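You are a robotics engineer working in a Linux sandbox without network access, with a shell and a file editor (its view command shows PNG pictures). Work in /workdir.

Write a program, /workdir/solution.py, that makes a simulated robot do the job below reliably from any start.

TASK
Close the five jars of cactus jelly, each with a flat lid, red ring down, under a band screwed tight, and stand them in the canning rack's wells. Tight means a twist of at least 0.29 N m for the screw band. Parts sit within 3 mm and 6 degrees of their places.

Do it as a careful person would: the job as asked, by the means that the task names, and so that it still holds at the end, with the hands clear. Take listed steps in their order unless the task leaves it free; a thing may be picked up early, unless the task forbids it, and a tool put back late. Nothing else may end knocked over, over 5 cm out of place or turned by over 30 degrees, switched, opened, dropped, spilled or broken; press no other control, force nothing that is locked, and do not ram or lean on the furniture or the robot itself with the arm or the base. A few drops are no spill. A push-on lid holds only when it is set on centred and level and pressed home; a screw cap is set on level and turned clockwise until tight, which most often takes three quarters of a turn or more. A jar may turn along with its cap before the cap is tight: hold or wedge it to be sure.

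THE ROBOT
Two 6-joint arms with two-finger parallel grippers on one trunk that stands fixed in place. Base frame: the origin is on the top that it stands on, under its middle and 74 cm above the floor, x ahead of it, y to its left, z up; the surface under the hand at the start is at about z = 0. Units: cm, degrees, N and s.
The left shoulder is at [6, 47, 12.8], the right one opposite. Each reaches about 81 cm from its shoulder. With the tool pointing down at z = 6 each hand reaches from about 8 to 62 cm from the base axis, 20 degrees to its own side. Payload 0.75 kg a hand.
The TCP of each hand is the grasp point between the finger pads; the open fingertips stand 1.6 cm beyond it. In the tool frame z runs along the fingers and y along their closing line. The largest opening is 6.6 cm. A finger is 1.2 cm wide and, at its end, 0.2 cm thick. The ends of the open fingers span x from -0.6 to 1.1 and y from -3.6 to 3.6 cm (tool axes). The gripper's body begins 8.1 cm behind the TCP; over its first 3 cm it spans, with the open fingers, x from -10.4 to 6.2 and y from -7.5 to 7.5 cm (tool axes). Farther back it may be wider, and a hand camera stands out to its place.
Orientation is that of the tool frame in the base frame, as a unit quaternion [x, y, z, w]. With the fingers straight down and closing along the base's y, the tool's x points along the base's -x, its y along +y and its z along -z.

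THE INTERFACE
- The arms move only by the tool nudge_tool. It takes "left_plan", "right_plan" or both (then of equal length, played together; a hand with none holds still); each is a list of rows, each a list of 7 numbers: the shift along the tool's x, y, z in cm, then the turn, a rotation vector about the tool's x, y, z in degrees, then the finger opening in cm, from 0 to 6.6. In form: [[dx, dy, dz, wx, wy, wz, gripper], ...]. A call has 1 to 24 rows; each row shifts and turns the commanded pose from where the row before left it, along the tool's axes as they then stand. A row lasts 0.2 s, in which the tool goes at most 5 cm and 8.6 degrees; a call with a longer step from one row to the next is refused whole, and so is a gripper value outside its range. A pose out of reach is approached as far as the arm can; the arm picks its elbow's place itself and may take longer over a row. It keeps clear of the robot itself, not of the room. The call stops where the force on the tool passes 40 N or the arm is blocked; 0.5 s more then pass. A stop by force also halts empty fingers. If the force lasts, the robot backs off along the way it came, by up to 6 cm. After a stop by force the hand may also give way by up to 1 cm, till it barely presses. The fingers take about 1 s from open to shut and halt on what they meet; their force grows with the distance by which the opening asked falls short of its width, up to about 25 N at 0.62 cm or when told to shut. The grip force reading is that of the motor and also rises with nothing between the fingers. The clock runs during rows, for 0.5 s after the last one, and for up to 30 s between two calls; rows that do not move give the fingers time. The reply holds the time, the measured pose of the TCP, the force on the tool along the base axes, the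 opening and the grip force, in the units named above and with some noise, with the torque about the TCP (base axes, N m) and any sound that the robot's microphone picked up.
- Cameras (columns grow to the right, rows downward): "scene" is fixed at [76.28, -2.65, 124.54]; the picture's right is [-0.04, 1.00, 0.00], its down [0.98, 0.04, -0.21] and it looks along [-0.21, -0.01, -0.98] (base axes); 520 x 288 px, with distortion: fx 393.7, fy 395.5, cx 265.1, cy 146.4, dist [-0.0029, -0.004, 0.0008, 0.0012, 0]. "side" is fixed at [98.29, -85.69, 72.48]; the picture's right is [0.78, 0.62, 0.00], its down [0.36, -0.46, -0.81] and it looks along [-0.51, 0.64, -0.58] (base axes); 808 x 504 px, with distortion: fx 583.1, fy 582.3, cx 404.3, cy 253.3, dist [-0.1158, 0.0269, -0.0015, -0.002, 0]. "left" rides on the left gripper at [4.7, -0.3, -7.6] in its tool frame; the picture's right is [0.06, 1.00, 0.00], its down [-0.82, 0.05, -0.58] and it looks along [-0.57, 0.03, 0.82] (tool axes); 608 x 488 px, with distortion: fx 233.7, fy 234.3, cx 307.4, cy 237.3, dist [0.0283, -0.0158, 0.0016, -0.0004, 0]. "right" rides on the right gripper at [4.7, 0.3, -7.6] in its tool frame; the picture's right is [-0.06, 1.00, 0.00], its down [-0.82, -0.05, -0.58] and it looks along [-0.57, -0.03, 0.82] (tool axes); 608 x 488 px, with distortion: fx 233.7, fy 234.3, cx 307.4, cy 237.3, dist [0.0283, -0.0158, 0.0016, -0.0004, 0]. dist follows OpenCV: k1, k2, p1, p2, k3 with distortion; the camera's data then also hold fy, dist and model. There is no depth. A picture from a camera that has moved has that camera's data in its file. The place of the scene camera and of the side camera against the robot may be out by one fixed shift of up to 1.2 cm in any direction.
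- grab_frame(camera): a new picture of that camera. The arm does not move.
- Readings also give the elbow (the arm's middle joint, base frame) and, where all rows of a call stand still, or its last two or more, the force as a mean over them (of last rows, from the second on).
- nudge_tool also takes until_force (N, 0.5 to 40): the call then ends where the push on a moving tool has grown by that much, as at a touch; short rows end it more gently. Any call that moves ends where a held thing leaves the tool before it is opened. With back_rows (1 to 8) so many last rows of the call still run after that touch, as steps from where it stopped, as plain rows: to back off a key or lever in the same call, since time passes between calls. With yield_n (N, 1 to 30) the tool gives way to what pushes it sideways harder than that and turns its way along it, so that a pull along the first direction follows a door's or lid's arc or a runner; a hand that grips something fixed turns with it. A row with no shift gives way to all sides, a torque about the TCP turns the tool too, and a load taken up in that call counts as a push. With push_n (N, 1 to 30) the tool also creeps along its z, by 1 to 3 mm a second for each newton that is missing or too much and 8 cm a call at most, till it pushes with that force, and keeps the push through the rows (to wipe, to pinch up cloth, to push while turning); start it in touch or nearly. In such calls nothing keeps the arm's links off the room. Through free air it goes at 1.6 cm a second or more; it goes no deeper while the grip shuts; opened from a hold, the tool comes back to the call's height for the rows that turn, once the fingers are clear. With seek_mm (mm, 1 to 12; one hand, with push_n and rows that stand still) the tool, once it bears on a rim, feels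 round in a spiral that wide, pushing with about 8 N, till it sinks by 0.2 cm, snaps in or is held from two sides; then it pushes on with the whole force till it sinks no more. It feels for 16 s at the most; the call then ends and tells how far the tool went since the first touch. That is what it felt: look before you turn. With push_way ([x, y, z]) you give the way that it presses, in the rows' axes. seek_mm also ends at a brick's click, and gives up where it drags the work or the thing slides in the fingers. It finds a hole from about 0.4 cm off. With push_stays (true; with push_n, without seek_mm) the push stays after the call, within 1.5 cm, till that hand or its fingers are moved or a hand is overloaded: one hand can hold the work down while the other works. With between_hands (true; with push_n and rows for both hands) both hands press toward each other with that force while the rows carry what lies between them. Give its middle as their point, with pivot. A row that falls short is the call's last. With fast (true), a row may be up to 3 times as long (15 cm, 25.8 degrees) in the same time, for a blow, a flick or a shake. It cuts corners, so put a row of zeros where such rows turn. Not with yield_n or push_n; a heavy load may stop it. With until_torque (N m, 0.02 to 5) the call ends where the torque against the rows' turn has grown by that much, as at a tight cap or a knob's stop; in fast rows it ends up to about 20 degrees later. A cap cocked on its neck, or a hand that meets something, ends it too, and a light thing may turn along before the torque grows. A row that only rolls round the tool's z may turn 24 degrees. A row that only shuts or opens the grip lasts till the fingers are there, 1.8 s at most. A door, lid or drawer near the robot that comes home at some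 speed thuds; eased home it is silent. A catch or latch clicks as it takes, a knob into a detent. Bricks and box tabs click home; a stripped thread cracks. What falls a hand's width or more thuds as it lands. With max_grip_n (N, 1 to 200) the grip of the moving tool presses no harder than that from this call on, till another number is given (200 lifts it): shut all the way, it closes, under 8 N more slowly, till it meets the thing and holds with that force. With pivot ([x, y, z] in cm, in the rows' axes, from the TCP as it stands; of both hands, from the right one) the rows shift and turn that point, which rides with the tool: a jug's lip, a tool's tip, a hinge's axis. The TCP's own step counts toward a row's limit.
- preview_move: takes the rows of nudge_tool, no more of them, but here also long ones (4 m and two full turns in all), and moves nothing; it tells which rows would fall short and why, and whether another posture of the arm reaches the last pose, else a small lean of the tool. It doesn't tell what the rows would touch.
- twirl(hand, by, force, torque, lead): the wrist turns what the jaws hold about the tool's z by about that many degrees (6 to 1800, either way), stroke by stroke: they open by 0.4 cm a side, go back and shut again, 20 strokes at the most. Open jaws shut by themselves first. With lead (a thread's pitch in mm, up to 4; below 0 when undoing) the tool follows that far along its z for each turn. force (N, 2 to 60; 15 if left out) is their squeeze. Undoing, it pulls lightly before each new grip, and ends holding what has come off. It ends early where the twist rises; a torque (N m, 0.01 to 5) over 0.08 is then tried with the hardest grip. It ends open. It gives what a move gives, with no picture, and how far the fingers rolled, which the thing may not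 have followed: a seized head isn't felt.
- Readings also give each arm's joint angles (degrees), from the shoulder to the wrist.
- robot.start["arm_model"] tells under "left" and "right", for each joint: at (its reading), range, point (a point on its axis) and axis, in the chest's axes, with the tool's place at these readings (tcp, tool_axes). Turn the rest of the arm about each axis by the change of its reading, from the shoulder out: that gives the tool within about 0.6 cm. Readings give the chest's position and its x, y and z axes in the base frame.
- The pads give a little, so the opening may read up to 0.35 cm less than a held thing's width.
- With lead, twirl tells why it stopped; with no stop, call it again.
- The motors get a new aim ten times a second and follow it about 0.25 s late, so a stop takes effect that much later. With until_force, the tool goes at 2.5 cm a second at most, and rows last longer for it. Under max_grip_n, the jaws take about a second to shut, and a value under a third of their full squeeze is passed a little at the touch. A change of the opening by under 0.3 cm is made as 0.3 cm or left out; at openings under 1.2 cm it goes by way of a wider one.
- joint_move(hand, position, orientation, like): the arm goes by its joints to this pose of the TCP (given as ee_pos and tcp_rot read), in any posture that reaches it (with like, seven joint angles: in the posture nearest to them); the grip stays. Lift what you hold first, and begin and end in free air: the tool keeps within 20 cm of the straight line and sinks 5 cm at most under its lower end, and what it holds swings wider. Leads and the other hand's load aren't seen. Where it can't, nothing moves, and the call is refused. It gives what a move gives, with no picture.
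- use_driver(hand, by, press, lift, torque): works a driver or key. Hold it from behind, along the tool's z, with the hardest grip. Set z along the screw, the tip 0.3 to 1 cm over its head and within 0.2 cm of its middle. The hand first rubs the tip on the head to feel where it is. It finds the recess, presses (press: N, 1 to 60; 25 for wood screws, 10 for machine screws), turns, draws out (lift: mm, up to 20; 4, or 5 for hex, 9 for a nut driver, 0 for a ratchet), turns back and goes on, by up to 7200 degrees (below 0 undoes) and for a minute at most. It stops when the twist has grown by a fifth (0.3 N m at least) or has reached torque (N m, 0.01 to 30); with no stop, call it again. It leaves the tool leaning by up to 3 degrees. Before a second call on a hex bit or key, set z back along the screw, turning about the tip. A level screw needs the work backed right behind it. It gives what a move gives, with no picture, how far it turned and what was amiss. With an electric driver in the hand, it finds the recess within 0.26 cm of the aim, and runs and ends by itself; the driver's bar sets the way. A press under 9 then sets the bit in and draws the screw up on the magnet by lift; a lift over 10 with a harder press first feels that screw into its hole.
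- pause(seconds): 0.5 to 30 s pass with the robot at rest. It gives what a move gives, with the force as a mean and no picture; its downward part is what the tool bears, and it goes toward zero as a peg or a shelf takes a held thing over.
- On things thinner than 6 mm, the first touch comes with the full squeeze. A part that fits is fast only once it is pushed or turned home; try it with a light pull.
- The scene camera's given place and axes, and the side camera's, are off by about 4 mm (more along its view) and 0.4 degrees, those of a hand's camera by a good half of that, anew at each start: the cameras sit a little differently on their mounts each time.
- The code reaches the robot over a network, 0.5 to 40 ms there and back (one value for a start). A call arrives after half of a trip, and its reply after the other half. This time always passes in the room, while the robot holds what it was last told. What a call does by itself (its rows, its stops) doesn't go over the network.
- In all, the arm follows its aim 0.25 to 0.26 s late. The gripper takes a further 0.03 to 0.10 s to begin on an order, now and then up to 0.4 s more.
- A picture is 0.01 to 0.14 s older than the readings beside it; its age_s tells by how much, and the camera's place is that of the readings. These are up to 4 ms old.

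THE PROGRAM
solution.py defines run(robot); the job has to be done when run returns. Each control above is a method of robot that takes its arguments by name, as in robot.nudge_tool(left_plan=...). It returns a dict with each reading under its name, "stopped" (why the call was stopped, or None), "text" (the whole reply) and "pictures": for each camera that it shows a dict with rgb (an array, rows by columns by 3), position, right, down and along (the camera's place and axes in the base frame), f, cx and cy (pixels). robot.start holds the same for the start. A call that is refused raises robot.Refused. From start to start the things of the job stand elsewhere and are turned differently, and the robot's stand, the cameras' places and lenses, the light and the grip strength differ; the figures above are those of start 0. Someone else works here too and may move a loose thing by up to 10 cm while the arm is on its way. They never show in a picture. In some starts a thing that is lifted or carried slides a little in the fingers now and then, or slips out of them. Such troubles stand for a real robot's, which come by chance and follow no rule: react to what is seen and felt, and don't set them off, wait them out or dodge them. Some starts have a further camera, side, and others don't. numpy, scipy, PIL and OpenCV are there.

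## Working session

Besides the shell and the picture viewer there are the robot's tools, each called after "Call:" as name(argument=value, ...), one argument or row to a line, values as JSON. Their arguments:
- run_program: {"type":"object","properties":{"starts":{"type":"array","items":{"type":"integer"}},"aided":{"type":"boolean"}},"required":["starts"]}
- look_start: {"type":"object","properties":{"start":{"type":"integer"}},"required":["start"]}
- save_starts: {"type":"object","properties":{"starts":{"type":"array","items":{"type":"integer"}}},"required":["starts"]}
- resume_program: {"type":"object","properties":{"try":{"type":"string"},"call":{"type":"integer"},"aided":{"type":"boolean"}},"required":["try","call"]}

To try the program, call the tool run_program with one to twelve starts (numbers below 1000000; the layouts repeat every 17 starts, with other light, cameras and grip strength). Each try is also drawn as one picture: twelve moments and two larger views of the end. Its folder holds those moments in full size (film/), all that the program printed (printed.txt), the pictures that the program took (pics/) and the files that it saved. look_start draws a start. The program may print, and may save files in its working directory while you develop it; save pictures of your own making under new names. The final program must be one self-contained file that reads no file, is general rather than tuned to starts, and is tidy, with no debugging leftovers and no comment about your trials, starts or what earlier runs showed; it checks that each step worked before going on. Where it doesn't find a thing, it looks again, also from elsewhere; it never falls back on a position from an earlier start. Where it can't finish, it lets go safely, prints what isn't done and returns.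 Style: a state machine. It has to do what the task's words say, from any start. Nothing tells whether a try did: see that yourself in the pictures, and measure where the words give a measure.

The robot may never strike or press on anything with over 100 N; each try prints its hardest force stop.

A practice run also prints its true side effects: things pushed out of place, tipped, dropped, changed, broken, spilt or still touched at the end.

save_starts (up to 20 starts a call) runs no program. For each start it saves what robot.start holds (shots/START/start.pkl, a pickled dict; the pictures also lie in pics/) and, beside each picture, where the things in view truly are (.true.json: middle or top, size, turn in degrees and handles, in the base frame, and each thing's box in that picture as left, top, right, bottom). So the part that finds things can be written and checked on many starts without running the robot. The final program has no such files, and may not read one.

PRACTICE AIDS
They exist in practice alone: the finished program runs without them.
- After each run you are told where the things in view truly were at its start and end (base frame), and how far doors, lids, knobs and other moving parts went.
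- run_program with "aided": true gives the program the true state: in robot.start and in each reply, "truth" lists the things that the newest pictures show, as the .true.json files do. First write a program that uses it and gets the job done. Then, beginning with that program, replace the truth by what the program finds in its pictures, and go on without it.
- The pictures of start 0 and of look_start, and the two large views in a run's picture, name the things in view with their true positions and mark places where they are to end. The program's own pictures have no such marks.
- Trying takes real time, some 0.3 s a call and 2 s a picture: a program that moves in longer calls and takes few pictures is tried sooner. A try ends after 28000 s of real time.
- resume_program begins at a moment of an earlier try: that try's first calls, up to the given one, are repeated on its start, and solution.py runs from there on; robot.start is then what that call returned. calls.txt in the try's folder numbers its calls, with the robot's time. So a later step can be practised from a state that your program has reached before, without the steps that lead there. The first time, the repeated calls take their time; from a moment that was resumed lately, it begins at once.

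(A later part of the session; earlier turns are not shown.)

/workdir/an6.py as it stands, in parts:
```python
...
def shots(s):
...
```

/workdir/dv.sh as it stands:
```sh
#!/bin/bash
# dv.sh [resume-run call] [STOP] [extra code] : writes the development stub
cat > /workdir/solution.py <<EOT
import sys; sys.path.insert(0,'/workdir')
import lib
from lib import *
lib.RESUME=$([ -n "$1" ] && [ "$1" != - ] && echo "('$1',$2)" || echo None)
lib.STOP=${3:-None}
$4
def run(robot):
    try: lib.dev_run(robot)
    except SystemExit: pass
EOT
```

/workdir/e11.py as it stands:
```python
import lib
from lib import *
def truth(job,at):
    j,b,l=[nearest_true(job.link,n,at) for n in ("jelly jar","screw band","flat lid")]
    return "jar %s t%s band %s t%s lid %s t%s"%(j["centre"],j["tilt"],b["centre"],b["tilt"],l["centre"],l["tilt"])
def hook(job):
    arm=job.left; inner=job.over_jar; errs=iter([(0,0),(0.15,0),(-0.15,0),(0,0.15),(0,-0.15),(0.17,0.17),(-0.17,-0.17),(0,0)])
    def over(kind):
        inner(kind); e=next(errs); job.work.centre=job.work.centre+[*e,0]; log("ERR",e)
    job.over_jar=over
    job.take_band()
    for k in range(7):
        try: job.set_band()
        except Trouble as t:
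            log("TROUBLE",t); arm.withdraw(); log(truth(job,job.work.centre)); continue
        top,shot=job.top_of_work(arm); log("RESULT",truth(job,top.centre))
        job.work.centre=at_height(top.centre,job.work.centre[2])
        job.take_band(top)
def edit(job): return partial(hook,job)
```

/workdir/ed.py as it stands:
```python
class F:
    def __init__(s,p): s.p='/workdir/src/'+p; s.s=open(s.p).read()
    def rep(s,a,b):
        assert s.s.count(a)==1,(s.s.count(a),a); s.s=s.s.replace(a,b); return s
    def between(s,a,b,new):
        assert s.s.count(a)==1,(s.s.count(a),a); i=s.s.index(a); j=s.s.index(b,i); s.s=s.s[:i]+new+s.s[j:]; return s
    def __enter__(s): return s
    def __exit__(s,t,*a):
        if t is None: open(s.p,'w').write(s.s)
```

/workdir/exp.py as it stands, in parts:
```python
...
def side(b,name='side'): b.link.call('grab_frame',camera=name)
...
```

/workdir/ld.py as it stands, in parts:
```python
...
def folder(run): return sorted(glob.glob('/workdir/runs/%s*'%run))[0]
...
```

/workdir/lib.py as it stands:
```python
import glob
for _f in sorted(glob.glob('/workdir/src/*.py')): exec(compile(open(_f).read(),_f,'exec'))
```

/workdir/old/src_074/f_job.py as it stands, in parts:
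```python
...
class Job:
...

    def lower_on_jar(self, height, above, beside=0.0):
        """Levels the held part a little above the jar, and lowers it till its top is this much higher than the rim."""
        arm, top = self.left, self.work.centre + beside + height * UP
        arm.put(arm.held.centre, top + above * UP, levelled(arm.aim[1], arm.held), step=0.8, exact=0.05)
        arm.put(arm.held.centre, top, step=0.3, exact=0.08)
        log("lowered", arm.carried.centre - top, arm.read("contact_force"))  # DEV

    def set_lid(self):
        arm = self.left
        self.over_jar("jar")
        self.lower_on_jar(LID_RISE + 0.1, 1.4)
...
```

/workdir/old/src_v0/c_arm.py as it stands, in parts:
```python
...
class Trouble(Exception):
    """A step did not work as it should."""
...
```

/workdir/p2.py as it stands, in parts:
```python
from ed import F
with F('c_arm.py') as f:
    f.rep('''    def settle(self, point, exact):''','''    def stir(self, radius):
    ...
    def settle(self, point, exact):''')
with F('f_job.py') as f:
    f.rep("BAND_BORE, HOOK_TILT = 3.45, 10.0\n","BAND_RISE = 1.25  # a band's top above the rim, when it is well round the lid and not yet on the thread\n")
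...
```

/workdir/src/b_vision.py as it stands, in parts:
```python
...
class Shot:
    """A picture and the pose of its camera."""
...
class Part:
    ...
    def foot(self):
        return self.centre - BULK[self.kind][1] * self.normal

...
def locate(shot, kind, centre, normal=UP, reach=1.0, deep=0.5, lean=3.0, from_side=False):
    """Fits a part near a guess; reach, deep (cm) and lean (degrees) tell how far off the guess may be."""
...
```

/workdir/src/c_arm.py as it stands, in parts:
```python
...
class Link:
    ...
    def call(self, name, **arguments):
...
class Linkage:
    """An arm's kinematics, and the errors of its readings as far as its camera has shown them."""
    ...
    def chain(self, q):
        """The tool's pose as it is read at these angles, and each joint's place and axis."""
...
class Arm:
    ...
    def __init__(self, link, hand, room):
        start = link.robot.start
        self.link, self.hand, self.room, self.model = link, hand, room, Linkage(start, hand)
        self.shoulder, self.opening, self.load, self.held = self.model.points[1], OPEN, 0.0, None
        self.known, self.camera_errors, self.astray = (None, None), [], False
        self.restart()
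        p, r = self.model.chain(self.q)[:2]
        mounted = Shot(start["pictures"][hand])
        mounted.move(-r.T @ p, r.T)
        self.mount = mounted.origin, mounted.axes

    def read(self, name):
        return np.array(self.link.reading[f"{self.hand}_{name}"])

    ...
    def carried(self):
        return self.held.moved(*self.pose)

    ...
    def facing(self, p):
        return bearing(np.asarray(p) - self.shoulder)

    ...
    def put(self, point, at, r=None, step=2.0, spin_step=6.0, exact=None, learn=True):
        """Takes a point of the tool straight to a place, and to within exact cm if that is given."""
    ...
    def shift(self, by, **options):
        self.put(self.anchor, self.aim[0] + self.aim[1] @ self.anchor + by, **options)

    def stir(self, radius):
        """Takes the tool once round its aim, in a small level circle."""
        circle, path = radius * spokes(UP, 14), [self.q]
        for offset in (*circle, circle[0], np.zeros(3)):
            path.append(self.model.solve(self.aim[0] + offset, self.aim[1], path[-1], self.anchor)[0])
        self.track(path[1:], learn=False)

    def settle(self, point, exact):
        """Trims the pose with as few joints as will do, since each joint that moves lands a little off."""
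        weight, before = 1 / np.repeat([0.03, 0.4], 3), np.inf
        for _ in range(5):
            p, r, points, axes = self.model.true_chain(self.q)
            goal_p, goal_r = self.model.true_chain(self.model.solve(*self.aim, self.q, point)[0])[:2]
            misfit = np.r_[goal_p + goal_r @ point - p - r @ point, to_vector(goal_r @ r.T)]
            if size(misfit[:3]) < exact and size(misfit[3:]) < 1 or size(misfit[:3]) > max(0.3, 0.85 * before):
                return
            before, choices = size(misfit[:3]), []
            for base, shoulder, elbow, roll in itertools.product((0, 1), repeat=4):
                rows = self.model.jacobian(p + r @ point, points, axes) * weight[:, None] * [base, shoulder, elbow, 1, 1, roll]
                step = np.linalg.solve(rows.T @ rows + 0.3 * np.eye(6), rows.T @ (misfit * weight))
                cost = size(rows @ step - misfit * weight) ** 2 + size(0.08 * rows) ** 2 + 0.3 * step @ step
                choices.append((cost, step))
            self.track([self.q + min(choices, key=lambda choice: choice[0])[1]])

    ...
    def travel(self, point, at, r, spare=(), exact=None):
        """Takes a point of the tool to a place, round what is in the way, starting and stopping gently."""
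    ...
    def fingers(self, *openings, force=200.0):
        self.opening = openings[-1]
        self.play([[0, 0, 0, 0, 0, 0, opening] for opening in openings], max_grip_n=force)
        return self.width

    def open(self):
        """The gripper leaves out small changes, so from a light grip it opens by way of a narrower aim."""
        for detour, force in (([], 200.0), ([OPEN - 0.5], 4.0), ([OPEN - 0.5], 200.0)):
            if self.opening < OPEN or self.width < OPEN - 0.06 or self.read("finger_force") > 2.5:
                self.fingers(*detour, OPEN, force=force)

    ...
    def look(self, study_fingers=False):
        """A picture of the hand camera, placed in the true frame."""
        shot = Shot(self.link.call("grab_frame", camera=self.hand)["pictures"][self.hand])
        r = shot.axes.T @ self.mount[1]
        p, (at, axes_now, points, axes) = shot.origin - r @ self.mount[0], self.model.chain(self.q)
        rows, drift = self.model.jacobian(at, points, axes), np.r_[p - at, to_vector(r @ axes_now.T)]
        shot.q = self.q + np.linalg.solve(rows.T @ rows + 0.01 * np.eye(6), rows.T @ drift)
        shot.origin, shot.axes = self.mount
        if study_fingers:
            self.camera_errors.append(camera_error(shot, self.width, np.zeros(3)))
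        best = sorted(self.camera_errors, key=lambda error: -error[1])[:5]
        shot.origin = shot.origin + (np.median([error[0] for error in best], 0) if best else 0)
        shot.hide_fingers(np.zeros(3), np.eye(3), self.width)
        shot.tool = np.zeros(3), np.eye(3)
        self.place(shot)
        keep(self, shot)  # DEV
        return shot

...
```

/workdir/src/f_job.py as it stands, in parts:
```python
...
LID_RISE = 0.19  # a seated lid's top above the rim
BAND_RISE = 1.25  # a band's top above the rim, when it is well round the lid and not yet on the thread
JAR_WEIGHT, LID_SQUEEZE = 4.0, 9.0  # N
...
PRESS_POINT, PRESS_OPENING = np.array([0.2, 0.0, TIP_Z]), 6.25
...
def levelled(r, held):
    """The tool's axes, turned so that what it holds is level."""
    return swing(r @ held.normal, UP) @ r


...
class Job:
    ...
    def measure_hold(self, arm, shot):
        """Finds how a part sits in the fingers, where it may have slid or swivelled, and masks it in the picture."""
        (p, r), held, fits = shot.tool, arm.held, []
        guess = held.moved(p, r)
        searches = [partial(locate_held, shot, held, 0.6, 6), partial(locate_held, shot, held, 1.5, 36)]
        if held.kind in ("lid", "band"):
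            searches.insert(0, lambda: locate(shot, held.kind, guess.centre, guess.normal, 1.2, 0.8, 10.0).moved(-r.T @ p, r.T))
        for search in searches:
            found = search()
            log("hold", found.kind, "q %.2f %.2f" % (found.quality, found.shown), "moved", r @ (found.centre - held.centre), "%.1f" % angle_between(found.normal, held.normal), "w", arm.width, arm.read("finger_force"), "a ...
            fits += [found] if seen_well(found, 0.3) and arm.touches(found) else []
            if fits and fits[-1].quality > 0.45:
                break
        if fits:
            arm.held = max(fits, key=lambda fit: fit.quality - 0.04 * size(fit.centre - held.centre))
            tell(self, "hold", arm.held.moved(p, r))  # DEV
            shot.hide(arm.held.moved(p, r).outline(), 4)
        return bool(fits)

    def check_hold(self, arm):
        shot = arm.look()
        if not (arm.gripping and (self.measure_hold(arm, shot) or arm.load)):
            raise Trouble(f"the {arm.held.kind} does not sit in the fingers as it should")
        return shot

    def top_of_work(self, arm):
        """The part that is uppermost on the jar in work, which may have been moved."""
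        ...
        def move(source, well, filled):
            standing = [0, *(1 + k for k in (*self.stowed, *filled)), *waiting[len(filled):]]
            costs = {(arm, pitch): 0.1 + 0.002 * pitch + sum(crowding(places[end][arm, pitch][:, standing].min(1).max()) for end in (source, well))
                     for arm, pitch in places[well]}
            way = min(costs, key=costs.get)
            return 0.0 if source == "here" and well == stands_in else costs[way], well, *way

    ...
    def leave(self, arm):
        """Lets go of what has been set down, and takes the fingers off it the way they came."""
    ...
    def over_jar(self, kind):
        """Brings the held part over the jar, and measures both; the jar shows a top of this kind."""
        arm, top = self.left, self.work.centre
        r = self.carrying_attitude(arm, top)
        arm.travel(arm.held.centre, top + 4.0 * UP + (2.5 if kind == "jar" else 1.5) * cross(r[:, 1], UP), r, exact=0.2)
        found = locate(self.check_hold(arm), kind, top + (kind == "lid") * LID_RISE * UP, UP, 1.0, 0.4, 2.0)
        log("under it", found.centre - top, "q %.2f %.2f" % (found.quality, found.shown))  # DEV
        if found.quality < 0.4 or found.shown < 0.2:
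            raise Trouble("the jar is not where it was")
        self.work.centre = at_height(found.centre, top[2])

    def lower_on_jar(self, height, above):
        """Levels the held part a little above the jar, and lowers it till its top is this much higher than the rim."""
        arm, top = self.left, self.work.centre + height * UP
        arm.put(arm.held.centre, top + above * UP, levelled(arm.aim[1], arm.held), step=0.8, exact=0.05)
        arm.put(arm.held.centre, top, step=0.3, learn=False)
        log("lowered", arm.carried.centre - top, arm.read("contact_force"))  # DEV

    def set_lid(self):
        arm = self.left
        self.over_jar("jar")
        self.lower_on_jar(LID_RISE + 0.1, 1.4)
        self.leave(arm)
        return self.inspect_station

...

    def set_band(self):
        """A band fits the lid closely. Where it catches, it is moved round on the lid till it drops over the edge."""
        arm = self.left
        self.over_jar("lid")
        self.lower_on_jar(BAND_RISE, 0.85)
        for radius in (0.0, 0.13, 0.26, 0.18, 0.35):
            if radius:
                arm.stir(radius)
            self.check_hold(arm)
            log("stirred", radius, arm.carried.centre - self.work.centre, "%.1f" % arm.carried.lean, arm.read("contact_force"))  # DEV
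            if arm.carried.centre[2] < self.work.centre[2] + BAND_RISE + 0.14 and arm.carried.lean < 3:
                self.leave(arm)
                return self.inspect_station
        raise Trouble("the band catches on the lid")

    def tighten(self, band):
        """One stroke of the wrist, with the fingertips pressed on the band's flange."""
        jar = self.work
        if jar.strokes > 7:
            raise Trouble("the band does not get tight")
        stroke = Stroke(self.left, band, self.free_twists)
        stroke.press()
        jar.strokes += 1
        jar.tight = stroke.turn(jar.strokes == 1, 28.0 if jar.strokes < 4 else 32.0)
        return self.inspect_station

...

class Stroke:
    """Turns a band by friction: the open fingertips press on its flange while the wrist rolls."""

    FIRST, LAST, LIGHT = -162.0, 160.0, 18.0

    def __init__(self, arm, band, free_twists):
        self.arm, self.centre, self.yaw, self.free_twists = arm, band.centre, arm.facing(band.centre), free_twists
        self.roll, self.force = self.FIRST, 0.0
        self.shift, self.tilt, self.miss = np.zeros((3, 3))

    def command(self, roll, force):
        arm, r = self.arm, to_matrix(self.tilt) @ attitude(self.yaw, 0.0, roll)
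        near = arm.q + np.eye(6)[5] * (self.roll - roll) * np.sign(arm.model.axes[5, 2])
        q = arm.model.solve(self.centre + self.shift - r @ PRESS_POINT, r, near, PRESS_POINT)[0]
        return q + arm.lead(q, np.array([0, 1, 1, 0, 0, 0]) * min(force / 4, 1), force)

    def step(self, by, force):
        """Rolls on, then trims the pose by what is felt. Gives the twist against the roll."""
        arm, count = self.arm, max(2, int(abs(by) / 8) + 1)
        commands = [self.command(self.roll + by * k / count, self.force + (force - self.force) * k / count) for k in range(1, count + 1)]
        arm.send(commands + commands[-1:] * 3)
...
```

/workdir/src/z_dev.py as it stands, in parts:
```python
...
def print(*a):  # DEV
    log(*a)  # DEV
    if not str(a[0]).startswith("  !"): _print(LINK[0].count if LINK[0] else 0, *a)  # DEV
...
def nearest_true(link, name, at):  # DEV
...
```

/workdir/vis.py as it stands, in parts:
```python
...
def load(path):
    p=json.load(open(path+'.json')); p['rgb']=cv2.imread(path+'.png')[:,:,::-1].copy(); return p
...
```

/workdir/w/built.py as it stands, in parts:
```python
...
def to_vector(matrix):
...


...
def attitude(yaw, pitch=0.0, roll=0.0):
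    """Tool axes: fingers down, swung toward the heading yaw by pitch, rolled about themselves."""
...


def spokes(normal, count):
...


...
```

```bash
cd /workdir && cat > t45.py <<'EOF'
from ld import *
for run in ('074_start8','074_start2','074_start3'):
  S={s[0]:s for s in pickle.load(open(folder(run)+'/shots.pkl','rb'))}
  n=0
  for f in sorted(glob.glob(folder(run)+'/state_*.pkl'),key=lambda f:int(f.split('_')[-1][:-4])):
    c=int(f.split('_')[-1][:-4])
    if c in S and n<9:
        n+=1
        job=pickle.load(open(f,'rb'))[0]; arm=getattr(job,S[c][1]); p,r=arm.pose; P,R=S[c][4]
        pr=arm.model.chain(arm.q)
        print(run,c,arm.hand,'shot-pose',P-p,to_vector(R@r.T),'dq',S[c][5]-arm.q,'chain-read',pr[0]-arm.read('ee_pos'),to_vector(pr[1]@Rotation.from_quat(arm.read('tcp_rot')).as_matrix().T))
EOF
OMP_NUM_THREADS=1 python -u t45.py; cat runs/074_start8/pics/$(ls runs/074_start8/pics | grep left.json | sed -n 20p)
```

```text
074_start8 60 left shot-pose [ 0.12 -0.09  0.04] [-0.09 -0.03  0.02] dq [-0.06  0.18 -0.36  0.06  0.09 -0.06] chain-read [ 0. -0. -0.] [0.01 0.06 0.02]
074_start8 84 left shot-pose [ 0.1  -0.03  0.05] [-0.05 -0.08  0.  ] dq [-0.04  0.1  -0.25  0.02  0.05 -0.05] chain-read [ 0.01 -0.01 -0.01] [-0.01  0.01 -0.07]
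074_start8 96 right shot-pose [-0.02 -0.03 -0.07] [-0.02  0.07  0.01] dq [-0.04  0.03  0.07  0.08 -0.03 -0.1 ] chain-read [ 0.01  0.01 -0.01] [-0.02 -0.03 -0.1 ]
074_start8 113 left shot-pose [ 0.11 -0.08  0.01] [-0.04 -0.06 -0.05] dq [ 0.01  0.31 -0.48  0.02  0.11 -0.02] chain-read [-0.  0.  0.] [-0.06  0.01  0.03]
074_start8 117 left shot-pose [ 0.14 -0.1   0.01] [-0.04 -0.1   0.03] dq [ 0.03  0.35 -0.54 -0.03  0.07  0.06] chain-read [ 0.01 -0.   -0.  ] [-0.02  0.01  0.04]
074_start8 121 left shot-pose [ 0.1  -0.04  0.04] [-0.08 -0.04  0.01] dq [-0.04  0.2  -0.34  0.06  0.06 -0.02] chain-read [ 0.01 -0.    0.01] [ 0.02  0.05 -0.08]
074_start8 125 left shot-pose [ 0.1  -0.12 -0.01] [-0.09 -0.12  0.01] dq [ 0.06  0.37 -0.61  0.01  0.08  0.09] chain-read [ 0.01 -0.01  0.  ] [-0.03  0.01  0.02]
074_start8 147 left shot-pose [0.07 0.01 0.06] [ 0.05 -0.07  0.03] dq [-0.03  0.04 -0.19 -0.08  0.12 -0.  ] chain-read [0.01 0.   0.01] [0.06 0.05 0.03]
074_start8 159 right shot-pose [ 0.01 -0.07 -0.08] [-0.04  0.1  -0.02] dq [-0.13  0.09  0.02  0.03  0.05 -0.13] chain-read [-0.02 -0.    0.  ] [ 0.04 -0.1  -0.03]
074_start2 55 left shot-pose [ 0.03  0.06 -0.06] [-0.04 -0.02 -0.09] dq [-0.1  -0.04  0.19  0.1  -0.19 -0.2 ] chain-read [ 0. -0. -0.] [ 0.03  0.03 -0.01]
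074_start2 69 left shot-pose [ 0.02  0.12 -0.04] [-0.07  0.07 -0.  ] dq [-0.16 -0.11  0.26  0.16 -0.15 -0.22] chain-read [-0.01  0.   -0.01] [-0.05 -0.11  0.03]
074_start2 78 left shot-pose [ 0.    0.03 -0.03] [ 0.05 -0.02 -0.03] dq [-0.02  0.    0.06 -0.04 -0.06 -0.04] chain-read [-0.01  0.01  0.01] [-0.04 -0.03 -0.03]
074_start2 90 left shot-pose [ 0.01  0.08 -0.03] [-0.07  0.04  0.02] dq [-0.12 -0.07  0.18  0.12 -0.14 -0.15] chain-read [-0.01  0.01 -0.  ] [-0.04 -0.03  0.03]
074_start2 112 left shot-pose [ 0.03  0.05 -0.05] [ 0.   -0.02 -0.06] dq [-0.08  0.02  0.06  0.05 -0.12 -0.16] chain-read [ 0.    0.01 -0.01] [-0.   -0.05 -0.01]
074_start2 123 right shot-pose [0.07 0.03 0.08] [0.12 0.04 0.01] dq [-0.05  0.08 -0.23  0.15  0.19 -0.06] chain-read [-0.01 -0.01  0.  ] [0.05 0.02 0.07]
074_start2 139 left shot-pose [ 0.02  0.12 -0.04] [-0.09  0.03 -0.03] dq [-0.17 -0.11  0.25  0.17 -0.15 -0.23] chain-read [ 0.02 -0.01 -0.  ] [ 0.04  0.04 -0.01]
074_start2 155 left shot-pose [ 0.02  0.11 -0.05] [-0.05  0.03 -0.03] dq [-0.15 -0.13  0.28  0.12 -0.17 -0.2 ] chain-read [-0.01  0.01  0.  ] [-0.03 -0.05 -0.03]
074_start2 167 left shot-pose [-0.    0.08 -0.04] [-0.04  0.04  0.  ] dq [-0.13 -0.04  0.15  0.12 -0.11 -0.2 ] chain-read [-0. -0. -0.] [-0.04 -0.03  0.03]
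074_start3 70 left shot-pose [ 0.05  0.07 -0.03] [ 0.04 -0.07 -0.01] dq [-0.08 -0.01  0.09 -0.07 -0.1  -0.06] chain-read [ 0.   -0.02 -0.  ] [0.09 0.03 0.02]
074_start3 89 left shot-pose [ 0.    0.05 -0.05] [0.03 0.03 0.06] dq [-0.05  0.03  0.06 -0.04 -0.04  0.04] chain-read [ 0.01 -0.   -0.  ] [0.02 0.02 0.05]
074_start3 102 right shot-pose [ 0.09  0.04 -0.04] [-0.02  0.04 -0.05] dq [ 0.04  0.2  -0.19 -0.1  -0.05  0.16] chain-read [ 0.01  0.01 -0.  ] [-0.    0.04 -0.02]
074_start3 117 left shot-pose [ 0.02  0.08 -0.07] [ 0.09 -0.05 -0.03] dq [-0.07 -0.03  0.18 -0.06 -0.14 -0.1 ] chain-read [ 0.01 -0.01 -0.01] [-0.01  0.01 -0.04]
074_start3 132 left shot-pose [ 0.02  0.06 -0.04] [ 0.07 -0.09 -0.04] dq [-0.04 -0.04  0.14 -0.1  -0.12 -0.06] chain-read [ 0.01 -0.   -0.01] [-0.04  0.02 -0.03]
074_start3 143 left shot-pose [ 0.02  0.08 -0.03] [ 0.09 -0.04 -0.05] dq [-0.08 -0.02  0.08 -0.09 -0.04 -0.08] chain-read [ 0.    0.   -0.01] [-0.05 -0.   -0.05]
074_start3 158 left shot-pose [ 0.01  0.09 -0.04] [ 0.1  -0.08 -0.02] dq [-0.05 -0.08  0.18 -0.12 -0.1  -0.05] chain-read [-0.    0.01 -0.  ] [-0.01 -0.04 -0.  ]
074_start3 183 left shot-pose [ 0.03  0.06 -0.05] [ 0.05 -0.06 -0.02] dq [-0.06 -0.03  0.14 -0.05 -0.12 -0.08] chain-read [ 0.01 -0.    0.  ] [-0.    0.05 -0.03]
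074_start3 207 left shot-pose [ 0.02  0.06 -0.05] [ 0.05 -0.04 -0.01] dq [-0.05 -0.03  0.13 -0.05 -0.1  -0.05] chain-read [-0.01  0.01  0.01] [0.02 0.   0.04]
{"position": [42.4, 21.07, 23.9], "right": [0.701, 0.713, 0.0178], "down": [0.4135, -0.4266, 0.8044], "along": [0.5811, -0.5565, -0.5938], "f": 233.7, "cx": 307.4, "cy": 237.3, "fy": 234.3, "dist": [0.0283, -0.0158, 0.0016, -0.0004, 0], "model": "radial", "age_s": 0.038}
```

```bash
cd /workdir && cat > p3.py <<'EOF'
from ed import F
with F('c_arm.py') as f:
    f.between("    def stir(self, radius):","    def settle(","")
    f.rep('''        p, r = self.model.chain(self.q)[:2]
        mounted = Shot(start["pictures"][hand])
        mounted.move(-r.T @ p, r.T)
        self.mount = mounted.origin, mounted.axes
''','')
    f.between("        r = shot.axes.T @ self.mount[1]","        if study_fingers:",'''        p, r = self.model.chain(self.q)[:2]
        shot.move(-r.T @ p, r.T)
        shot.q = self.q
''')
    f.rep('''        start = link.robot.start
        self.link, self.hand, self.room, self.model = link, hand, room, Linkage(start, hand)''','''        self.link, self.hand, self.room, self.model = link, hand, room, Linkage(link.robot.start, hand)''')
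with F('f_job.py') as f:
    f.rep("BAND_RISE = 1.25 ","BAND_RISE = 1.3 ")
    f.between("    def set_band(self):","    def tighten",'''    def set_band(self):
        """A band fits the lid closely. Where its wall comes to rest on the lid, it is lifted and tried a little to one side."""
        arm = self.left
        self.over_jar("lid")
        for beside in (0 * UP, 0 * UP, *0.13 * spokes(UP, 4), *0.24 * spokes(UP, 5)):
            self.lower_on_jar(BAND_RISE, 0.85, beside)
            self.check_hold(arm)
            log("set", beside, arm.carried.centre - self.work.centre, "%.1f" % arm.carried.lean, arm.read("contact_force"))  # DEV
            if arm.carried.foot[2] + 3.45 * np.sin(arm.carried.lean * RADIAN) < self.work.centre[2] + LID_RISE - 0.22:
                self.leave(arm)
                return self.inspect_station
            arm.shift(1.4 * UP, step=0.5, learn=False)
            self.check_hold(arm)
        raise Trouble("the band catches on the lid")

''')
    f.between("    def lower_on_jar(","    def set_lid",'''    def lower_on_jar(self, height, above, beside=0.0):
        """Levels the held part a little above the jar, and lowers it till its top is this much higher than the rim."""
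        arm, top = self.left, self.work.centre + beside + height * UP
        arm.put(arm.held.centre, top + (above + 0.5) * UP, levelled(arm.aim[1], arm.held), step=0.8)
        arm.put(arm.held.centre, top + above * UP, step=0.25, exact=0.05)
        log("above", arm.carried.centre - top - above * UP)  # DEV
        arm.put(arm.held.centre, top, step=0.3, learn=False)
        log("lowered", arm.carried.centre - top, arm.read("contact_force"))  # DEV

''')
EOF
python p3.py; cat >> e11.py <<'EOF'
def fix_mount(job):
    for arm in job.arms:
        if hasattr(arm,'mount'):
            shot=Shot(job.link.call("grab_frame",camera=arm.hand)["pictures"][arm.hand]); p,r=arm.model.chain(arm.q)[:2]; shot.move(-r.T@p,r.T)
            delta=arm.mount[0]-shot.origin; log("mount",delta); del arm.mount
            arm.camera_errors=[(e+delta,q) for e,q in arm.camera_errors]
            arm.model.error[9:12]+=0
def edit(job):
    LINK[0]=job.link; fix_mount(job); return partial(hook,job)
EOF
sed -i 's/errs=iter(\[.*\])/errs=iter([(0,0),(0,0),(0,0),(0.1,0),(-0.1,0),(0,0.1),(0,-0.1),(0,0)])/' e11.py
```

```text
(no output)
```

Call:
resume_program(
  try="074_start8",
  call=189,
  aided=true,
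)

```text
start 8: the program ran to its end; ended at 436 s after 144 calls; force stops 0; side effects: cj band1 is still touched; picture: runs/078_start8/film.png
truly, at the start (base frame, cm): canning rack middle [54.5, -9.8, 1.9], turned 87.0 degrees; jelly jar middle [55.3, -52.2, 5.8], turned -106.0 degrees; flat lid middle [63.9, 11.5, 2.4], turned 90.0 degrees; jelly jar middle [57.1, -29.0, 5.8], turned 12.0 degrees; flat lid middle [63.8, 21.9, 2.4], turned 90.0 degrees; jelly jar middle [68.3, -33.8, 5.8], turned -177.0 degrees; flat lid middle [63.8, 32.3, 2.4], turned 90.0 degrees; jelly jar middle [42.1, -50.7, 5.8], turned 152.0 degrees; flat lid middle [63.7, 42.7, 2.4], turned 90.0 degrees; jelly jar middle [42.7, -33.0, 5.8], turned 167.0 degrees; flat lid middle [52.8, 16.7, 2.4], turned 90.0 degrees; screw band middle [41.9, 11.4, 1.8], turned 90.0 degrees; screw band middle [41.8, 21.8, 1.8], turned 90.0 degrees; screw band middle [41.8, 32.2, 1.8], turned 90.0 degrees; screw band middle [39.1, 44.2, 1.8], turned -120.0 degrees; screw band middle [52.7, 37.5, 1.8], turned 90.0 degrees
truly, at the end (base frame, cm): canning rack middle [54.5, -9.8, 1.9], turned 87.0 degrees; jelly jar middle [55.3, -52.2, 5.8], turned -106.0 degrees; flat lid middle [63.9, 11.5, 2.4], turned 90.0 degrees; jelly jar middle [38.4, -1.1, 3.4], turned 0.0 degrees; flat lid middle [63.8, 21.9, 2.4], turned 90.0 degrees; jelly jar middle [68.3, -33.8, 5.8], turned -177.0 degrees; flat lid middle [63.8, 32.3, 2.4], turned 90.0 degrees; jelly jar middle [42.1, -50.7, 5.8], turned 152.0 degrees; flat lid middle [63.7, 42.7, 2.4], turned 90.0 degrees; jelly jar middle [40.3, 10.5, 5.8], turned -178.0 degrees; flat lid middle [41.5, 8.6, 10.8], turned 62.0 degrees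; screw band middle [50.8, 27.8, 1.8], turned 111.0 degrees; screw band middle [40.2, 11.0, 16.1], turned 90.0 degrees; screw band middle [41.8, 32.2, 1.8], turned 90.0 degrees; screw band middle [39.1, 44.2, 1.8], turned -120.0 degrees; screw band middle [52.7, 37.5, 1.8], turned 90.0 degrees
```

```bash
cd /workdir && grep -v " hold band" runs/078_start8/log.txt | cut -c1-150
```

```text
190 mount [ 0.19 -0.01 -0.03]
191 mount [-0.01  0.   -0.02]
194 examine band [41.87 21.7   2.8 ] lean 0.6 q 0.79 1.00 | true [41.8, 21.8, 1.8] d [ 0.07 -0.11  0.17] tilt 0
207 under it [-0.14  0.13  0.18] q 0.65 0.36
207 ERR (0, 0)
214 above [-0.06  0.01 -0.03]
215 lowered [ 0.   -0.07 -0.15] [ 0.1 -0.6  3.4]
216 set [0. 0. 0.] [-0.   -0.06  1.14] 0.6 [ 0.1 -0.6  3.4]
221 work shows band off 0.04 rise 0.93 lean 1.0
221 top band [40.82 10.02 11.72] lean 1.0 q 0.56 1.00 | true [40.7, 10.1, 10.8] d [ 0.13 -0.06  0.09] tilt 0
221 RESULT jar [40.7, 10.1, 5.8] t0 band [40.7, 10.1, 10.8] t0 lid [40.7, 10.1, 10.6] t0
236 under it [-0.21  0.43 -0.75] q 0.38 0.44
236 TROUBLE the jar is not where it was
236 jar [40.3, 10.5, 5.8] t0 band [41.7, 9.1, 13.9] t0 lid [41.3, 9.5, 10.8] t0
239 under it [-0.21  0.43 -0.75] q 0.37 0.44
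239 TROUBLE the jar is not where it was
239 jar [40.3, 10.5, 5.8] t0 band [41.7, 9.0, 13.8] t0 lid [41.3, 9.5, 10.8] t0
242 under it [-0.22  0.44 -0.79] q 0.40 0.45
242 ERR (0, 0)
248 above [-0.01  0.03  0.  ]
249 lowered [ 0.14 -0.16  0.45] [ 1.3 -1.5  9. ]
250 set [0. 0. 0.] [ 0.09 -0.19  2.02] 6.8 [ 1.3 -1.5  9. ]
254 above [ 0.01 -0.01 -0.01]
255 lowered [ 0.09 -0.16  0.49] [ 1.9 -4.4 10.7]
256 set [0. 0. 0.] [ 0.05 -0.18  2.01] 5.1 [ 1.9 -4.4 10.7]
260 above [ 0.03 -0.02 -0.03]
261 lowered [-0.05 -0.16  0.44] [ 0.3 -1.1  8.3]
262 set [-0.13  0.    0.  ] [-0.23 -0.07  2.07] 7.5 [ 0.3 -1.1  8.3]
266 above [ 0.02 -0.02  0.01]
267 lowered [-0.34 -0.33  0.11] [ 2.8 -4.3  7.8]
268 set [-0.   -0.13  0.  ] [-0.47 -0.36  1.71] 7.3 [ 2.8 -4.3  7.8]
274 above [ 0.   -0.02 -0.  ]
275 lowered [-0.06 -0.14  0.72] [ 5.7 -3.9 12.4]
276 set [ 0.13 -0.    0.  ] [-0.   -0.21  2.15] 5.1 [ 5.7 -3.9 12.4]
284 above [-0.03 -0.03 -0.03]
285 lowered [-0.03 -0.14  0.66] [ 2.5 -1.3 10.2]
286 set [ 0.    0.13 -0.  ] [-0.05 -0.04  2.07] 2.8 [ 2.5 -1.3 10.2]
291 above [ 0.02 -0.   -0.04]
292 lowered [ 0.01 -0.14  0.67] [ 7.4 -4.9 13.1]
293 set [-0.24  0.    0.  ] [-0.22 -0.17  2.09] 2.4 [ 7.4 -4.9 13.1]
300 above [-0.03  0.    0.04]
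301 lowered [-0.   -0.13  0.73] [ 8.5 -5.9 12.6]
302 set [-0.07 -0.23  0.  ] [-0.07 -0.39  2.12] 1.4 [ 8.5 -5.9 12.6]
310 above [ 0.    0.01 -0.03]
311 lowered [-0.05 -0.01  0.78] [ 2.3 -1.2  8.1]
312 set [ 0.19 -0.14  0.  ] [ 0.16 -0.16  2.12] 0.6 [ 2.3 -1.2  8.1]
321 above [ 0.03 -0.03 -0.01]
322 lowered [ 0.02 -0.12  0.76] [-7.9  6.4  9.9]
323 set [ 0.19  0.14 -0.  ] [0.2  0.01 2.13] 1.7 [-7.9  6.4  9.9]
328 above [ 0.   -0.03 -0.03]
329 lowered [-0.07 -0.13  0.68] [ 8.5 -4.2 12.9]
330 set [-0.07  0.23  0.  ] [-0.19  0.12  1.92] 2.6 [ 8.5 -4.2 12.9]
332 TROUBLE the band catches on the lid
333 jar [40.3, 10.5, 5.8] t0 band [40.2, 11.0, 16.1] t0 lid [41.5, 8.6, 10.8] t0
333 TROUBLE the left hand does not reach [41. 10. 15.]
333 jar [40.3, 10.5, 5.8] t0 band [40.2, 11.0, 16.1] t0 lid [41.5, 8.6, 10.8] t0
333 TROUBLE the left hand does not reach [41. 10. 15.]
333 jar [40.3, 10.5, 5.8] t0 band [40.2, 11.0, 16.1] t0 lid [41.5, 8.6, 10.8] t0
333 TROUBLE the left hand does not reach [41. 10. 15.]
333 jar [40.3, 10.5, 5.8] t0 band [40.2, 11.0, 16.1] t0 lid [41.5, 8.6, 10.8] t0
```

```bash
cd /workdir && cat > p4.py <<'EOF'
from ed import F
with F('f_job.py') as f:
    f.rep("for beside in (0 * UP, 0 * UP, *0.13 * spokes(UP, 4), *0.24 * spokes(UP, 5)):\n            self.lower_on_jar(BAND_RISE, 0.85, beside)",
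          "for beside in (0 * UP, 0 * UP, *0.13 * spokes(UP, 3)):\n            self.over_jar(\"lid\")\n            self.lower_on_jar(BAND_RISE, 0.8, beside)")
    f.rep('''        arm = self.left
        self.over_jar("lid")
        for beside''','''        arm = self.left
        for beside''')
    f.rep('''            arm.shift(1.4 * UP, step=0.5, learn=False)
            self.check_hold(arm)
''','''            arm.shift(1.6 * UP, step=0.5, learn=False)
''')
    f.rep('''        found = locate(self.check_hold(arm), kind, top + (kind == "lid") * LID_RISE * UP, UP, 1.0, 0.4, 2.0)''',
          '''        expected = top + (kind == "lid") * LID_RISE * UP
        found = locate(self.check_hold(arm), kind, expected, UP, 1.0, 0.4, 2.0)''')
    f.rep("if found.quality < 0.4 or found.shown < 0.2:","if found.quality < 0.42 or found.shown < 0.2 or abs(found.centre[2] - expected[2]) > 0.35:")
    f.rep("r, exact=0.2)\n        expected","r, [self.work], exact=0.2)\n        expected")
    # the stroke with spread fingers
    f.between("class Stroke:","    def command(",'''class Stroke:
    """Turns a band by friction while the wrist rolls.

    The fingertips press on its flange or, for a firmer hold, are wedged apart inside the flange."""

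    FIRST, LAST, LIGHT = -162.0, 160.0, 18.0

    def __init__(self, arm, band, free_twists, wedged=False):
        self.arm, self.centre, self.yaw, self.free_twists = arm, band.centre, arm.facing(band.centre), free_twists
        self.roll, self.force, self.wedged = self.FIRST, 0.0, wedged
        self.shift, self.tilt, self.miss = np.zeros((3, 3))

''')
EOF
python p4.py; cat > e10.py <<'EOF'
import lib
from lib import *
import e11
TRIALS=[(22,5.45,0.2),(26,5.6,0.2),(28,5.7,0.4),(24,5.5,0.4)]
def spread(job):
    arm=job.left; arm.anchor=PAD; job.right.anchor=PAD
    arm.open()
    top,shot=job.top_of_work(arm)
    def truth():
        job.link.call("grab_frame",camera="left")
        j,b,l=[nearest_true(job.link,n,top.centre) for n in ("jelly jar","screw band","flat lid")]
        return "jar %s %s band %s lid %s"%(j["centre"],j["yaw"],b["yaw"],l["yaw"])
    lib.angles=lambda s: "w %.2f "%(arm.width)+(truth() if s.roll%3==0 else "")
    for press,wide,px in TRIALS:
        lib.PRESS_POINT[0]=px; log("TRIAL",press,wide,px)
        s=Stroke(arm,top,[]); r=attitude(s.yaw,0,s.FIRST)
        arm.travel(PRESS_POINT,s.centre+3*UP,r,exact=0.15)
        band=locate(arm.look(),"band",s.centre,UP,1.0,0.5,3.0); s.centre=band.centre; top=band
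        arm.fingers(4.6)
        arm.put(PRESS_POINT,s.centre+0.6*UP,step=0.8,exact=0.06)
        arm.put(PRESS_POINT,s.centre-0.2*UP,step=0.2,learn=False)
        s.step(0,8.0); s.step(0,18.0); s.step(4,press); s.step(4,press)
        arm.fingers(wide); log("spread",arm.width,arm.read("finger_force"),arm.read("contact_force"))
        for k in range(8): s.step(8,press)
        arm.fingers(4.6); s.step(0,0.0)
        arm.put(PRESS_POINT,s.centre+3*UP,attitude(s.yaw,0,s.roll),step=1.0)
        arm.open()
def edit(job):
    LINK[0]=job.link; e11.fix_mount(job); return partial(spread,job)
EOF
./dv.sh 062_start1 314 None "lib.HALT=True
import e10
lib.checkpoint=lambda job,state: LINK.__setitem__(0,job.link)
lib.EDIT=e10.edit"
```

```text
(no output)
```

Call:
resume_program(
  try="062_start1",
  call=314,
  aided=true,
)

```text
start 1: the program ran to its end; ended at 645 s after 135 calls; force stops 0; side effects: none; picture: runs/079_start1/film.png
truly, at the start (base frame, cm): canning rack middle [51.0, -10.0, 1.9], turned 90.0 degrees; jelly jar middle [47.8, -53.2, 5.8], turned 123.0 degrees; flat lid middle [63.2, 10.9, 2.4], turned 89.0 degrees; jelly jar middle [63.3, -47.1, 5.8], turned 151.0 degrees; flat lid middle [63.4, 21.3, 2.4], turned 89.0 degrees; jelly jar middle [51.7, -39.6, 5.8], turned 93.0 degrees; flat lid middle [63.6, 31.7, 2.4], turned 89.0 degrees; jelly jar middle [37.9, -53.9, 5.8], turned -5.0 degrees; flat lid middle [63.8, 42.1, 2.4], turned 89.0 degrees; jelly jar middle [36.1, -38.5, 5.8], turned 103.0 degrees; flat lid middle [52.3, 16.4, 2.4], turned 89.0 degrees; screw band middle [39.3, 8.8, 1.8], turned 162.0 degrees; screw band middle [36.3, 21.0, 1.8], turned -144.0 degrees; screw band middle [41.6, 32.2, 1.8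], turned 89.0 degrees; screw band middle [42.0, 47.5, 1.7], turned -160.0 degrees; screw band middle [52.7, 37.2, 1.8], turned 89.0 degrees
truly, at the end (base frame, cm): canning rack middle [51.0, -10.0, 1.9], turned 90.0 degrees; jelly jar middle [47.8, -53.2, 5.8], turned 123.0 degrees; flat lid middle [63.2, 10.9, 2.4], turned 89.0 degrees; jelly jar middle [63.3, -47.1, 5.8], turned 151.0 degrees; flat lid middle [63.4, 21.3, 2.4], turned 89.0 degrees; jelly jar middle [40.8, 11.1, 5.8], turned 43.0 degrees; flat lid middle [63.7, 31.7, 2.4], turned 89.0 degrees; jelly jar middle [37.9, -53.9, 5.8], turned -5.0 degrees; flat lid middle [63.9, 42.1, 2.4], turned 89.0 degrees; jelly jar middle [36.1, -38.5, 5.8], turned 103.0 degrees; flat lid middle [40.8, 11.0, 10.6], turned 19.0 degrees; screw band middle [49.7, 25.6, 1.8], turned -172.0 degrees; screw band middle [40.8, 11.1, 10.2], turned 20.0 degrees; screw band middle [41.7, 32.2, 1.8], turned 89.0 degrees; screw band middle [42.0, 47.5, 1.7], turned -160.0 degrees; screw band middle [52.8, 37.1, 1.8], turned 89.0 degrees
```

```bash
cd /workdir && cut -c1-170 runs/079_start1/log.txt
```

```text
315 mount [-0.05 -0.06 -0.03]
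316 mount [ 0.   -0.    0.01]
318 work shows band off 0.04 rise 0.42 lean 0.3
318 top band [39.65 10.34 11.2 ] lean 0.3 q 0.81 1.00 | true [39.5, 10.5, 10.2] d [ 0.15 -0.16  0.17] tilt 0
318 TRIAL 22 5.45 0.2
332   roll -162  8 e [-0.03 -0.06 -0.03] F [ 5.  -5.9 13.9] T [0.33 0.08 0.02] w 4.58 jar [39.5, 10.5, 5.8] 88.0 band 66.0 lid 66.0
334   roll -162 18 e [-0.12 -0.02 -0.17] F [-0.5 -0.2 16.6] T [ 0.04  0.27 -0.04] w 4.58 jar [39.5, 10.5, 5.8] 88.0 band 66.0 lid 66.0
335   roll -158 22 e [-0.11 -0.06 -0.17] F [-1.3 -0.1 21.6] T [ 0.07  0.21 -0.26] w 4.58 
336   roll -154 22 e [-0.11 -0.07 -0.17] F [-2.   1.8 21.2] T [-0.1   0.1  -0.25] w 4.58 
337 spread 4.96 0.0 [-1.9  0.5 22.8]
338   roll -146 22 e [-0.18  0.22 -0.15] F [-0.3  0.  26.1] T [ 0.27  0.12 -0.19] w 5.09 
340   roll -138 22 e [-0.11  0.36 -0.15] F [-2.8  3.6 25. ] T [ 0.12 -0.04 -0.39] w 5.09 jar [39.6, 10.6, 5.8] 84.0 band 62.0 lid 62.0
341   roll -130 22 e [-0.04  0.34 -0.15] F [-7.1  6.9 23. ] T [ 0.2   0.05 -0.3 ] w 5.05 
342   roll -122 22 e [ 0.01  0.31 -0.15] F [-8.7  9.4 20.9] T [ 0.23  0.1  -0.23] w 5.07 
344   roll -114 22 e [ 0.13  0.31 -0.17] F [-3.3  4.  23.9] T [-0.11 -0.03 -0.4 ] w 5.11 jar [39.7, 10.6, 5.8] 81.0 band 59.0 lid 58.0
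345   roll -106 22 e [ 0.17  0.28 -0.17] F [-5.   6.6 22.3] T [-0.04  0.08 -0.39] w 5.05 
346   roll  -98 22 e [ 0.19  0.27 -0.17] F [-4.   6.3 23.6] T [-0.15  0.1  -0.28] w 5.05 
348   roll  -90 22 e [ 0.25  0.28 -0.16] F [-5.7  8.4 22.2] T [-0.03  0.1  -0.42] w 5.13 jar [39.7, 10.6, 5.8] 80.0 band 57.0 lid 57.0
351   roll  -90  0 e [-0.08 -0.22 -0.12] F [-5.2  5.4 -2.6] T [-0.12  0.1  -0.05] w 4.43 jar [39.7, 10.6, 5.8] 80.0 band 57.0 lid 57.0
353 TRIAL 26 5.6 0.2
364   roll -162  8 e [ 0.03 -0.03  0.01] F [ 5.2 -6.2 13.7] T [0.27 0.05 0.11] w 4.60 jar [39.8, 10.6, 5.8] 79.0 band 56.0 lid 56.0
366   roll -162 18 e [ 0.02  0.05 -0.03] F [ 6.1 -5.  19.5] T [0.47 0.12 0.14] w 4.60 jar [39.8, 10.6, 5.8] 79.0 band 56.0 lid 56.0
367   roll -158 26 e [ 0.    0.22 -0.03] F [ 0.  -1.7 26. ] T [ 0.81  0.35 -0.13] w 4.60 
368   roll -154 26 e [ 0.04  0.19 -0.04] F [-2.1  0.9 25.4] T [ 0.75  0.36 -0.11] w 4.60 
369 spread 5.15 0.1 [-1.9  0.5 27.5]
370   roll -146 26 e [-0.11  0.22 -0.04] F [-2.6  2.9 26.4] T [ 0.67  0.22 -0.2 ] w 5.07 
372   roll -138 26 e [ 0.08  0.25 -0.04] F [-1.5  1.4 26.7] T [ 0.72  0.06 -0.14] w 5.36 jar [39.9, 10.7, 5.8] 76.0 band 53.0 lid 53.0
373   roll -130 26 e [ 0.22  0.5  -0.04] F [-2.5  5.1 25.8] T [ 0.65  0.12 -0.22] w 5.47 
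374   roll -122 26 e [ 0.53  0.63 -0.04] F [-4.1  7.7 23.2] T [ 0.64  0.15 -0.27] w 5.62 
376   roll -114 26 e [ 0.78  0.84 -0.04] F [ 0.4  6.2 24.8] T [ 0.57 -0.06 -0.29] w 5.59 jar [40.2, 11.0, 5.8] 65.0 band 43.0 lid 42.0
377   roll -106 26 e [ 1.06  0.98 -0.02] F [ 1.3  6.1 25. ] T [ 0.5   0.01 -0.34] w 5.57 
378   roll  -98 26 e [ 1.12  0.75 -0.04] F [ 2.2  5.3 24.8] T [ 0.31 -0.04 -0.3 ] w 5.57 
380   roll  -90 26 e [ 1.    0.51 -0.03] F [11.3 -2.6 28.6] T [ 0.23  0.01 -0.27] w 5.59 jar [40.4, 10.9, 5.8] 58.0 band 35.0 lid 35.0
383   roll  -90  0 e [-1.31 -1.29  0.18] F [-0.3  0.9 -1.4] T [ 0.09 -0.06  0.1 ] w 4.58 jar [40.4, 10.9, 5.8] 58.0 band 35.0 lid 35.0
385 TRIAL 28 5.7 0.4
397   roll -162  8 e [-0.04 -0.06 -0.17] F [ 4.  -3.  12.1] T [-0.15 -0.04 -0.02] w 4.58 jar [40.4, 10.9, 5.8] 58.0 band 35.0 lid 35.0
399   roll -162 18 e [-0.04 -0.06 -0.17] F [-1.8  2.2 17.4] T [ 0.07  0.23 -0.04] w 4.58 jar [40.4, 10.9, 5.8] 58.0 band 35.0 lid 35.0
400   roll -158 28 e [-0.04 -0.06 -0.17] F [-2.4  0.7 27.5] T [ 0.23  0.26 -0.34] w 4.56 
401   roll -154 28 e [-0.04 -0.03 -0.19] F [ 4.  -5.3 32.8] T [ 0.14  0.03 -0.34] w 4.54 
402 spread 5.05 0.0 [-0.9  1.  29.4]
403   roll -146 28 e [-0.21  0.09 -0.15] F [ 0.2 -1.4 30.2] T [ 0.48  0.21 -0.42] w 5.05 
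405   roll -138 28 e [-0.2   0.08 -0.16] F [ 2.6 -3.6 33.5] T [ 0.13 -0.01 -0.28] w 5.11 jar [40.5, 10.9, 5.8] 56.0 band 33.0 lid 33.0
406   roll -130 28 e [-0.19  0.13 -0.14] F [-9.6  5.6 25.2] T [ 0.44  0.2  -0.49] w 5.09 
407   roll -122 28 e [-0.15  0.14 -0.15] F [-6.7  5.1 27.4] T [ 0.14  0.01 -0.43] w 5.05 
409   roll -114 28 e [-0.14  0.13 -0.15] F [-5.8  4.8 28.3] T [ 0.08  0.03 -0.28] w 5.11 jar [40.5, 10.9, 5.8] 54.0 band 32.0 lid 31.0
410   roll -106 28 e [-0.12  0.13 -0.15] F [-10.8   8.1  26.6] T [ 0.06  0.04 -0.52] w 5.09 
411   roll  -98 28 e [ 0.02  0.18 -0.14] F [-10.    8.9  27.2] T [ 0.14  0.05 -0.47] w 5.07 
413   roll  -90 28 e [ 0.04  0.18 -0.13] F [-9.1  8.6 26.7] T [ 0.16  0.1  -0.4 ] w 5.07 jar [40.6, 11.0, 5.8] 51.0 band 27.0 lid 27.0
416   roll  -90  0 e [ 0.2  -0.03 -0.09] F [-2.1  2.   1.1] T [-0.18  0.02 -0.11] w 4.65 jar [40.6, 11.0, 5.8] 51.0 band 27.0 lid 27.0
418 TRIAL 24 5.5 0.4
428   roll -162  8 e [-0.    0.02 -0.02] F [ 2.  -2.8 13.5] T [ 0.32  0.05 -0.02] w 4.60 jar [40.6, 11.0, 5.8] 51.0 band 27.0 lid 27.0
430   roll -162 18 e [-0.11  0.04 -0.17] F [ 5.2 -4.2 18.6] T [-0.15  0.03 -0.01] w 4.58 jar [40.6, 11.0, 5.8] 51.0 band 27.0 lid 27.0
431   roll -158 24 e [-0.05 -0.05 -0.17] F [ 0.8 -1.4 23.7] T [ 0.01  0.14 -0.23] w 4.56 
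432   roll -154 24 e [-0.05 -0.08 -0.17] F [-2.7  1.3 23.7] T [ 0.01  0.34 -0.33] w 4.54 
433 spread 5.05 0.1 [-1.3 -1.3 26.2]
434   roll -146 24 e [-0.26  0.09 -0.16] F [ 1.6 -3.  28.1] T [ 0.13  0.01 -0.36] w 5.07 
436   roll -138 24 e [-0.24  0.12 -0.16] F [-7.1  6.7 22.1] T [ 0.22  0.16 -0.36] w 5.05 jar [40.6, 11.0, 5.8] 49.0 band 26.0 lid 26.0
437   roll -130 24 e [-0.22  0.12 -0.16] F [-3.9  2.7 24.2] T [ 0.18  0.01 -0.24] w 5.09 
438   roll -122 24 e [-0.16  0.14 -0.16] F [-9.4  7.2 23.1] T [ 0.42  0.13 -0.26] w 5.07 
440   roll -114 24 e [-0.04  0.19 -0.15] F [-3.7  3.6 26.6] T [-0.07  0.01 -0.35] w 5.05 jar [40.7, 11.1, 5.8] 45.0 band 22.0 lid 21.0
441   roll -106 24 e [-0.04  0.17 -0.15] F [-8.5  8.2 23.3] T [-0.04  0.11 -0.28] w 5.05 
442   roll  -98 24 e [ 0.03  0.17 -0.15] F [-6.8  6.9 25.2] T [ 0.09  0.02 -0.38] w 5.11 
444   roll  -90 24 e [ 0.12  0.18 -0.13] F [-9.5  9.8 23.2] T [ 0.42  0.04 -0.27] w 5.05 jar [40.8, 11.0, 5.8] 43.0 band 20.0 lid 19.0
447   roll  -90  0 e [ 0.31 -0.07  0.01] F [-6.3  6.7 -1.5] T [-0.06  0.06 -0.11] w 4.43 jar [40.8, 11.0, 5.8] 43.0 band 20.0 lid 19.0
```

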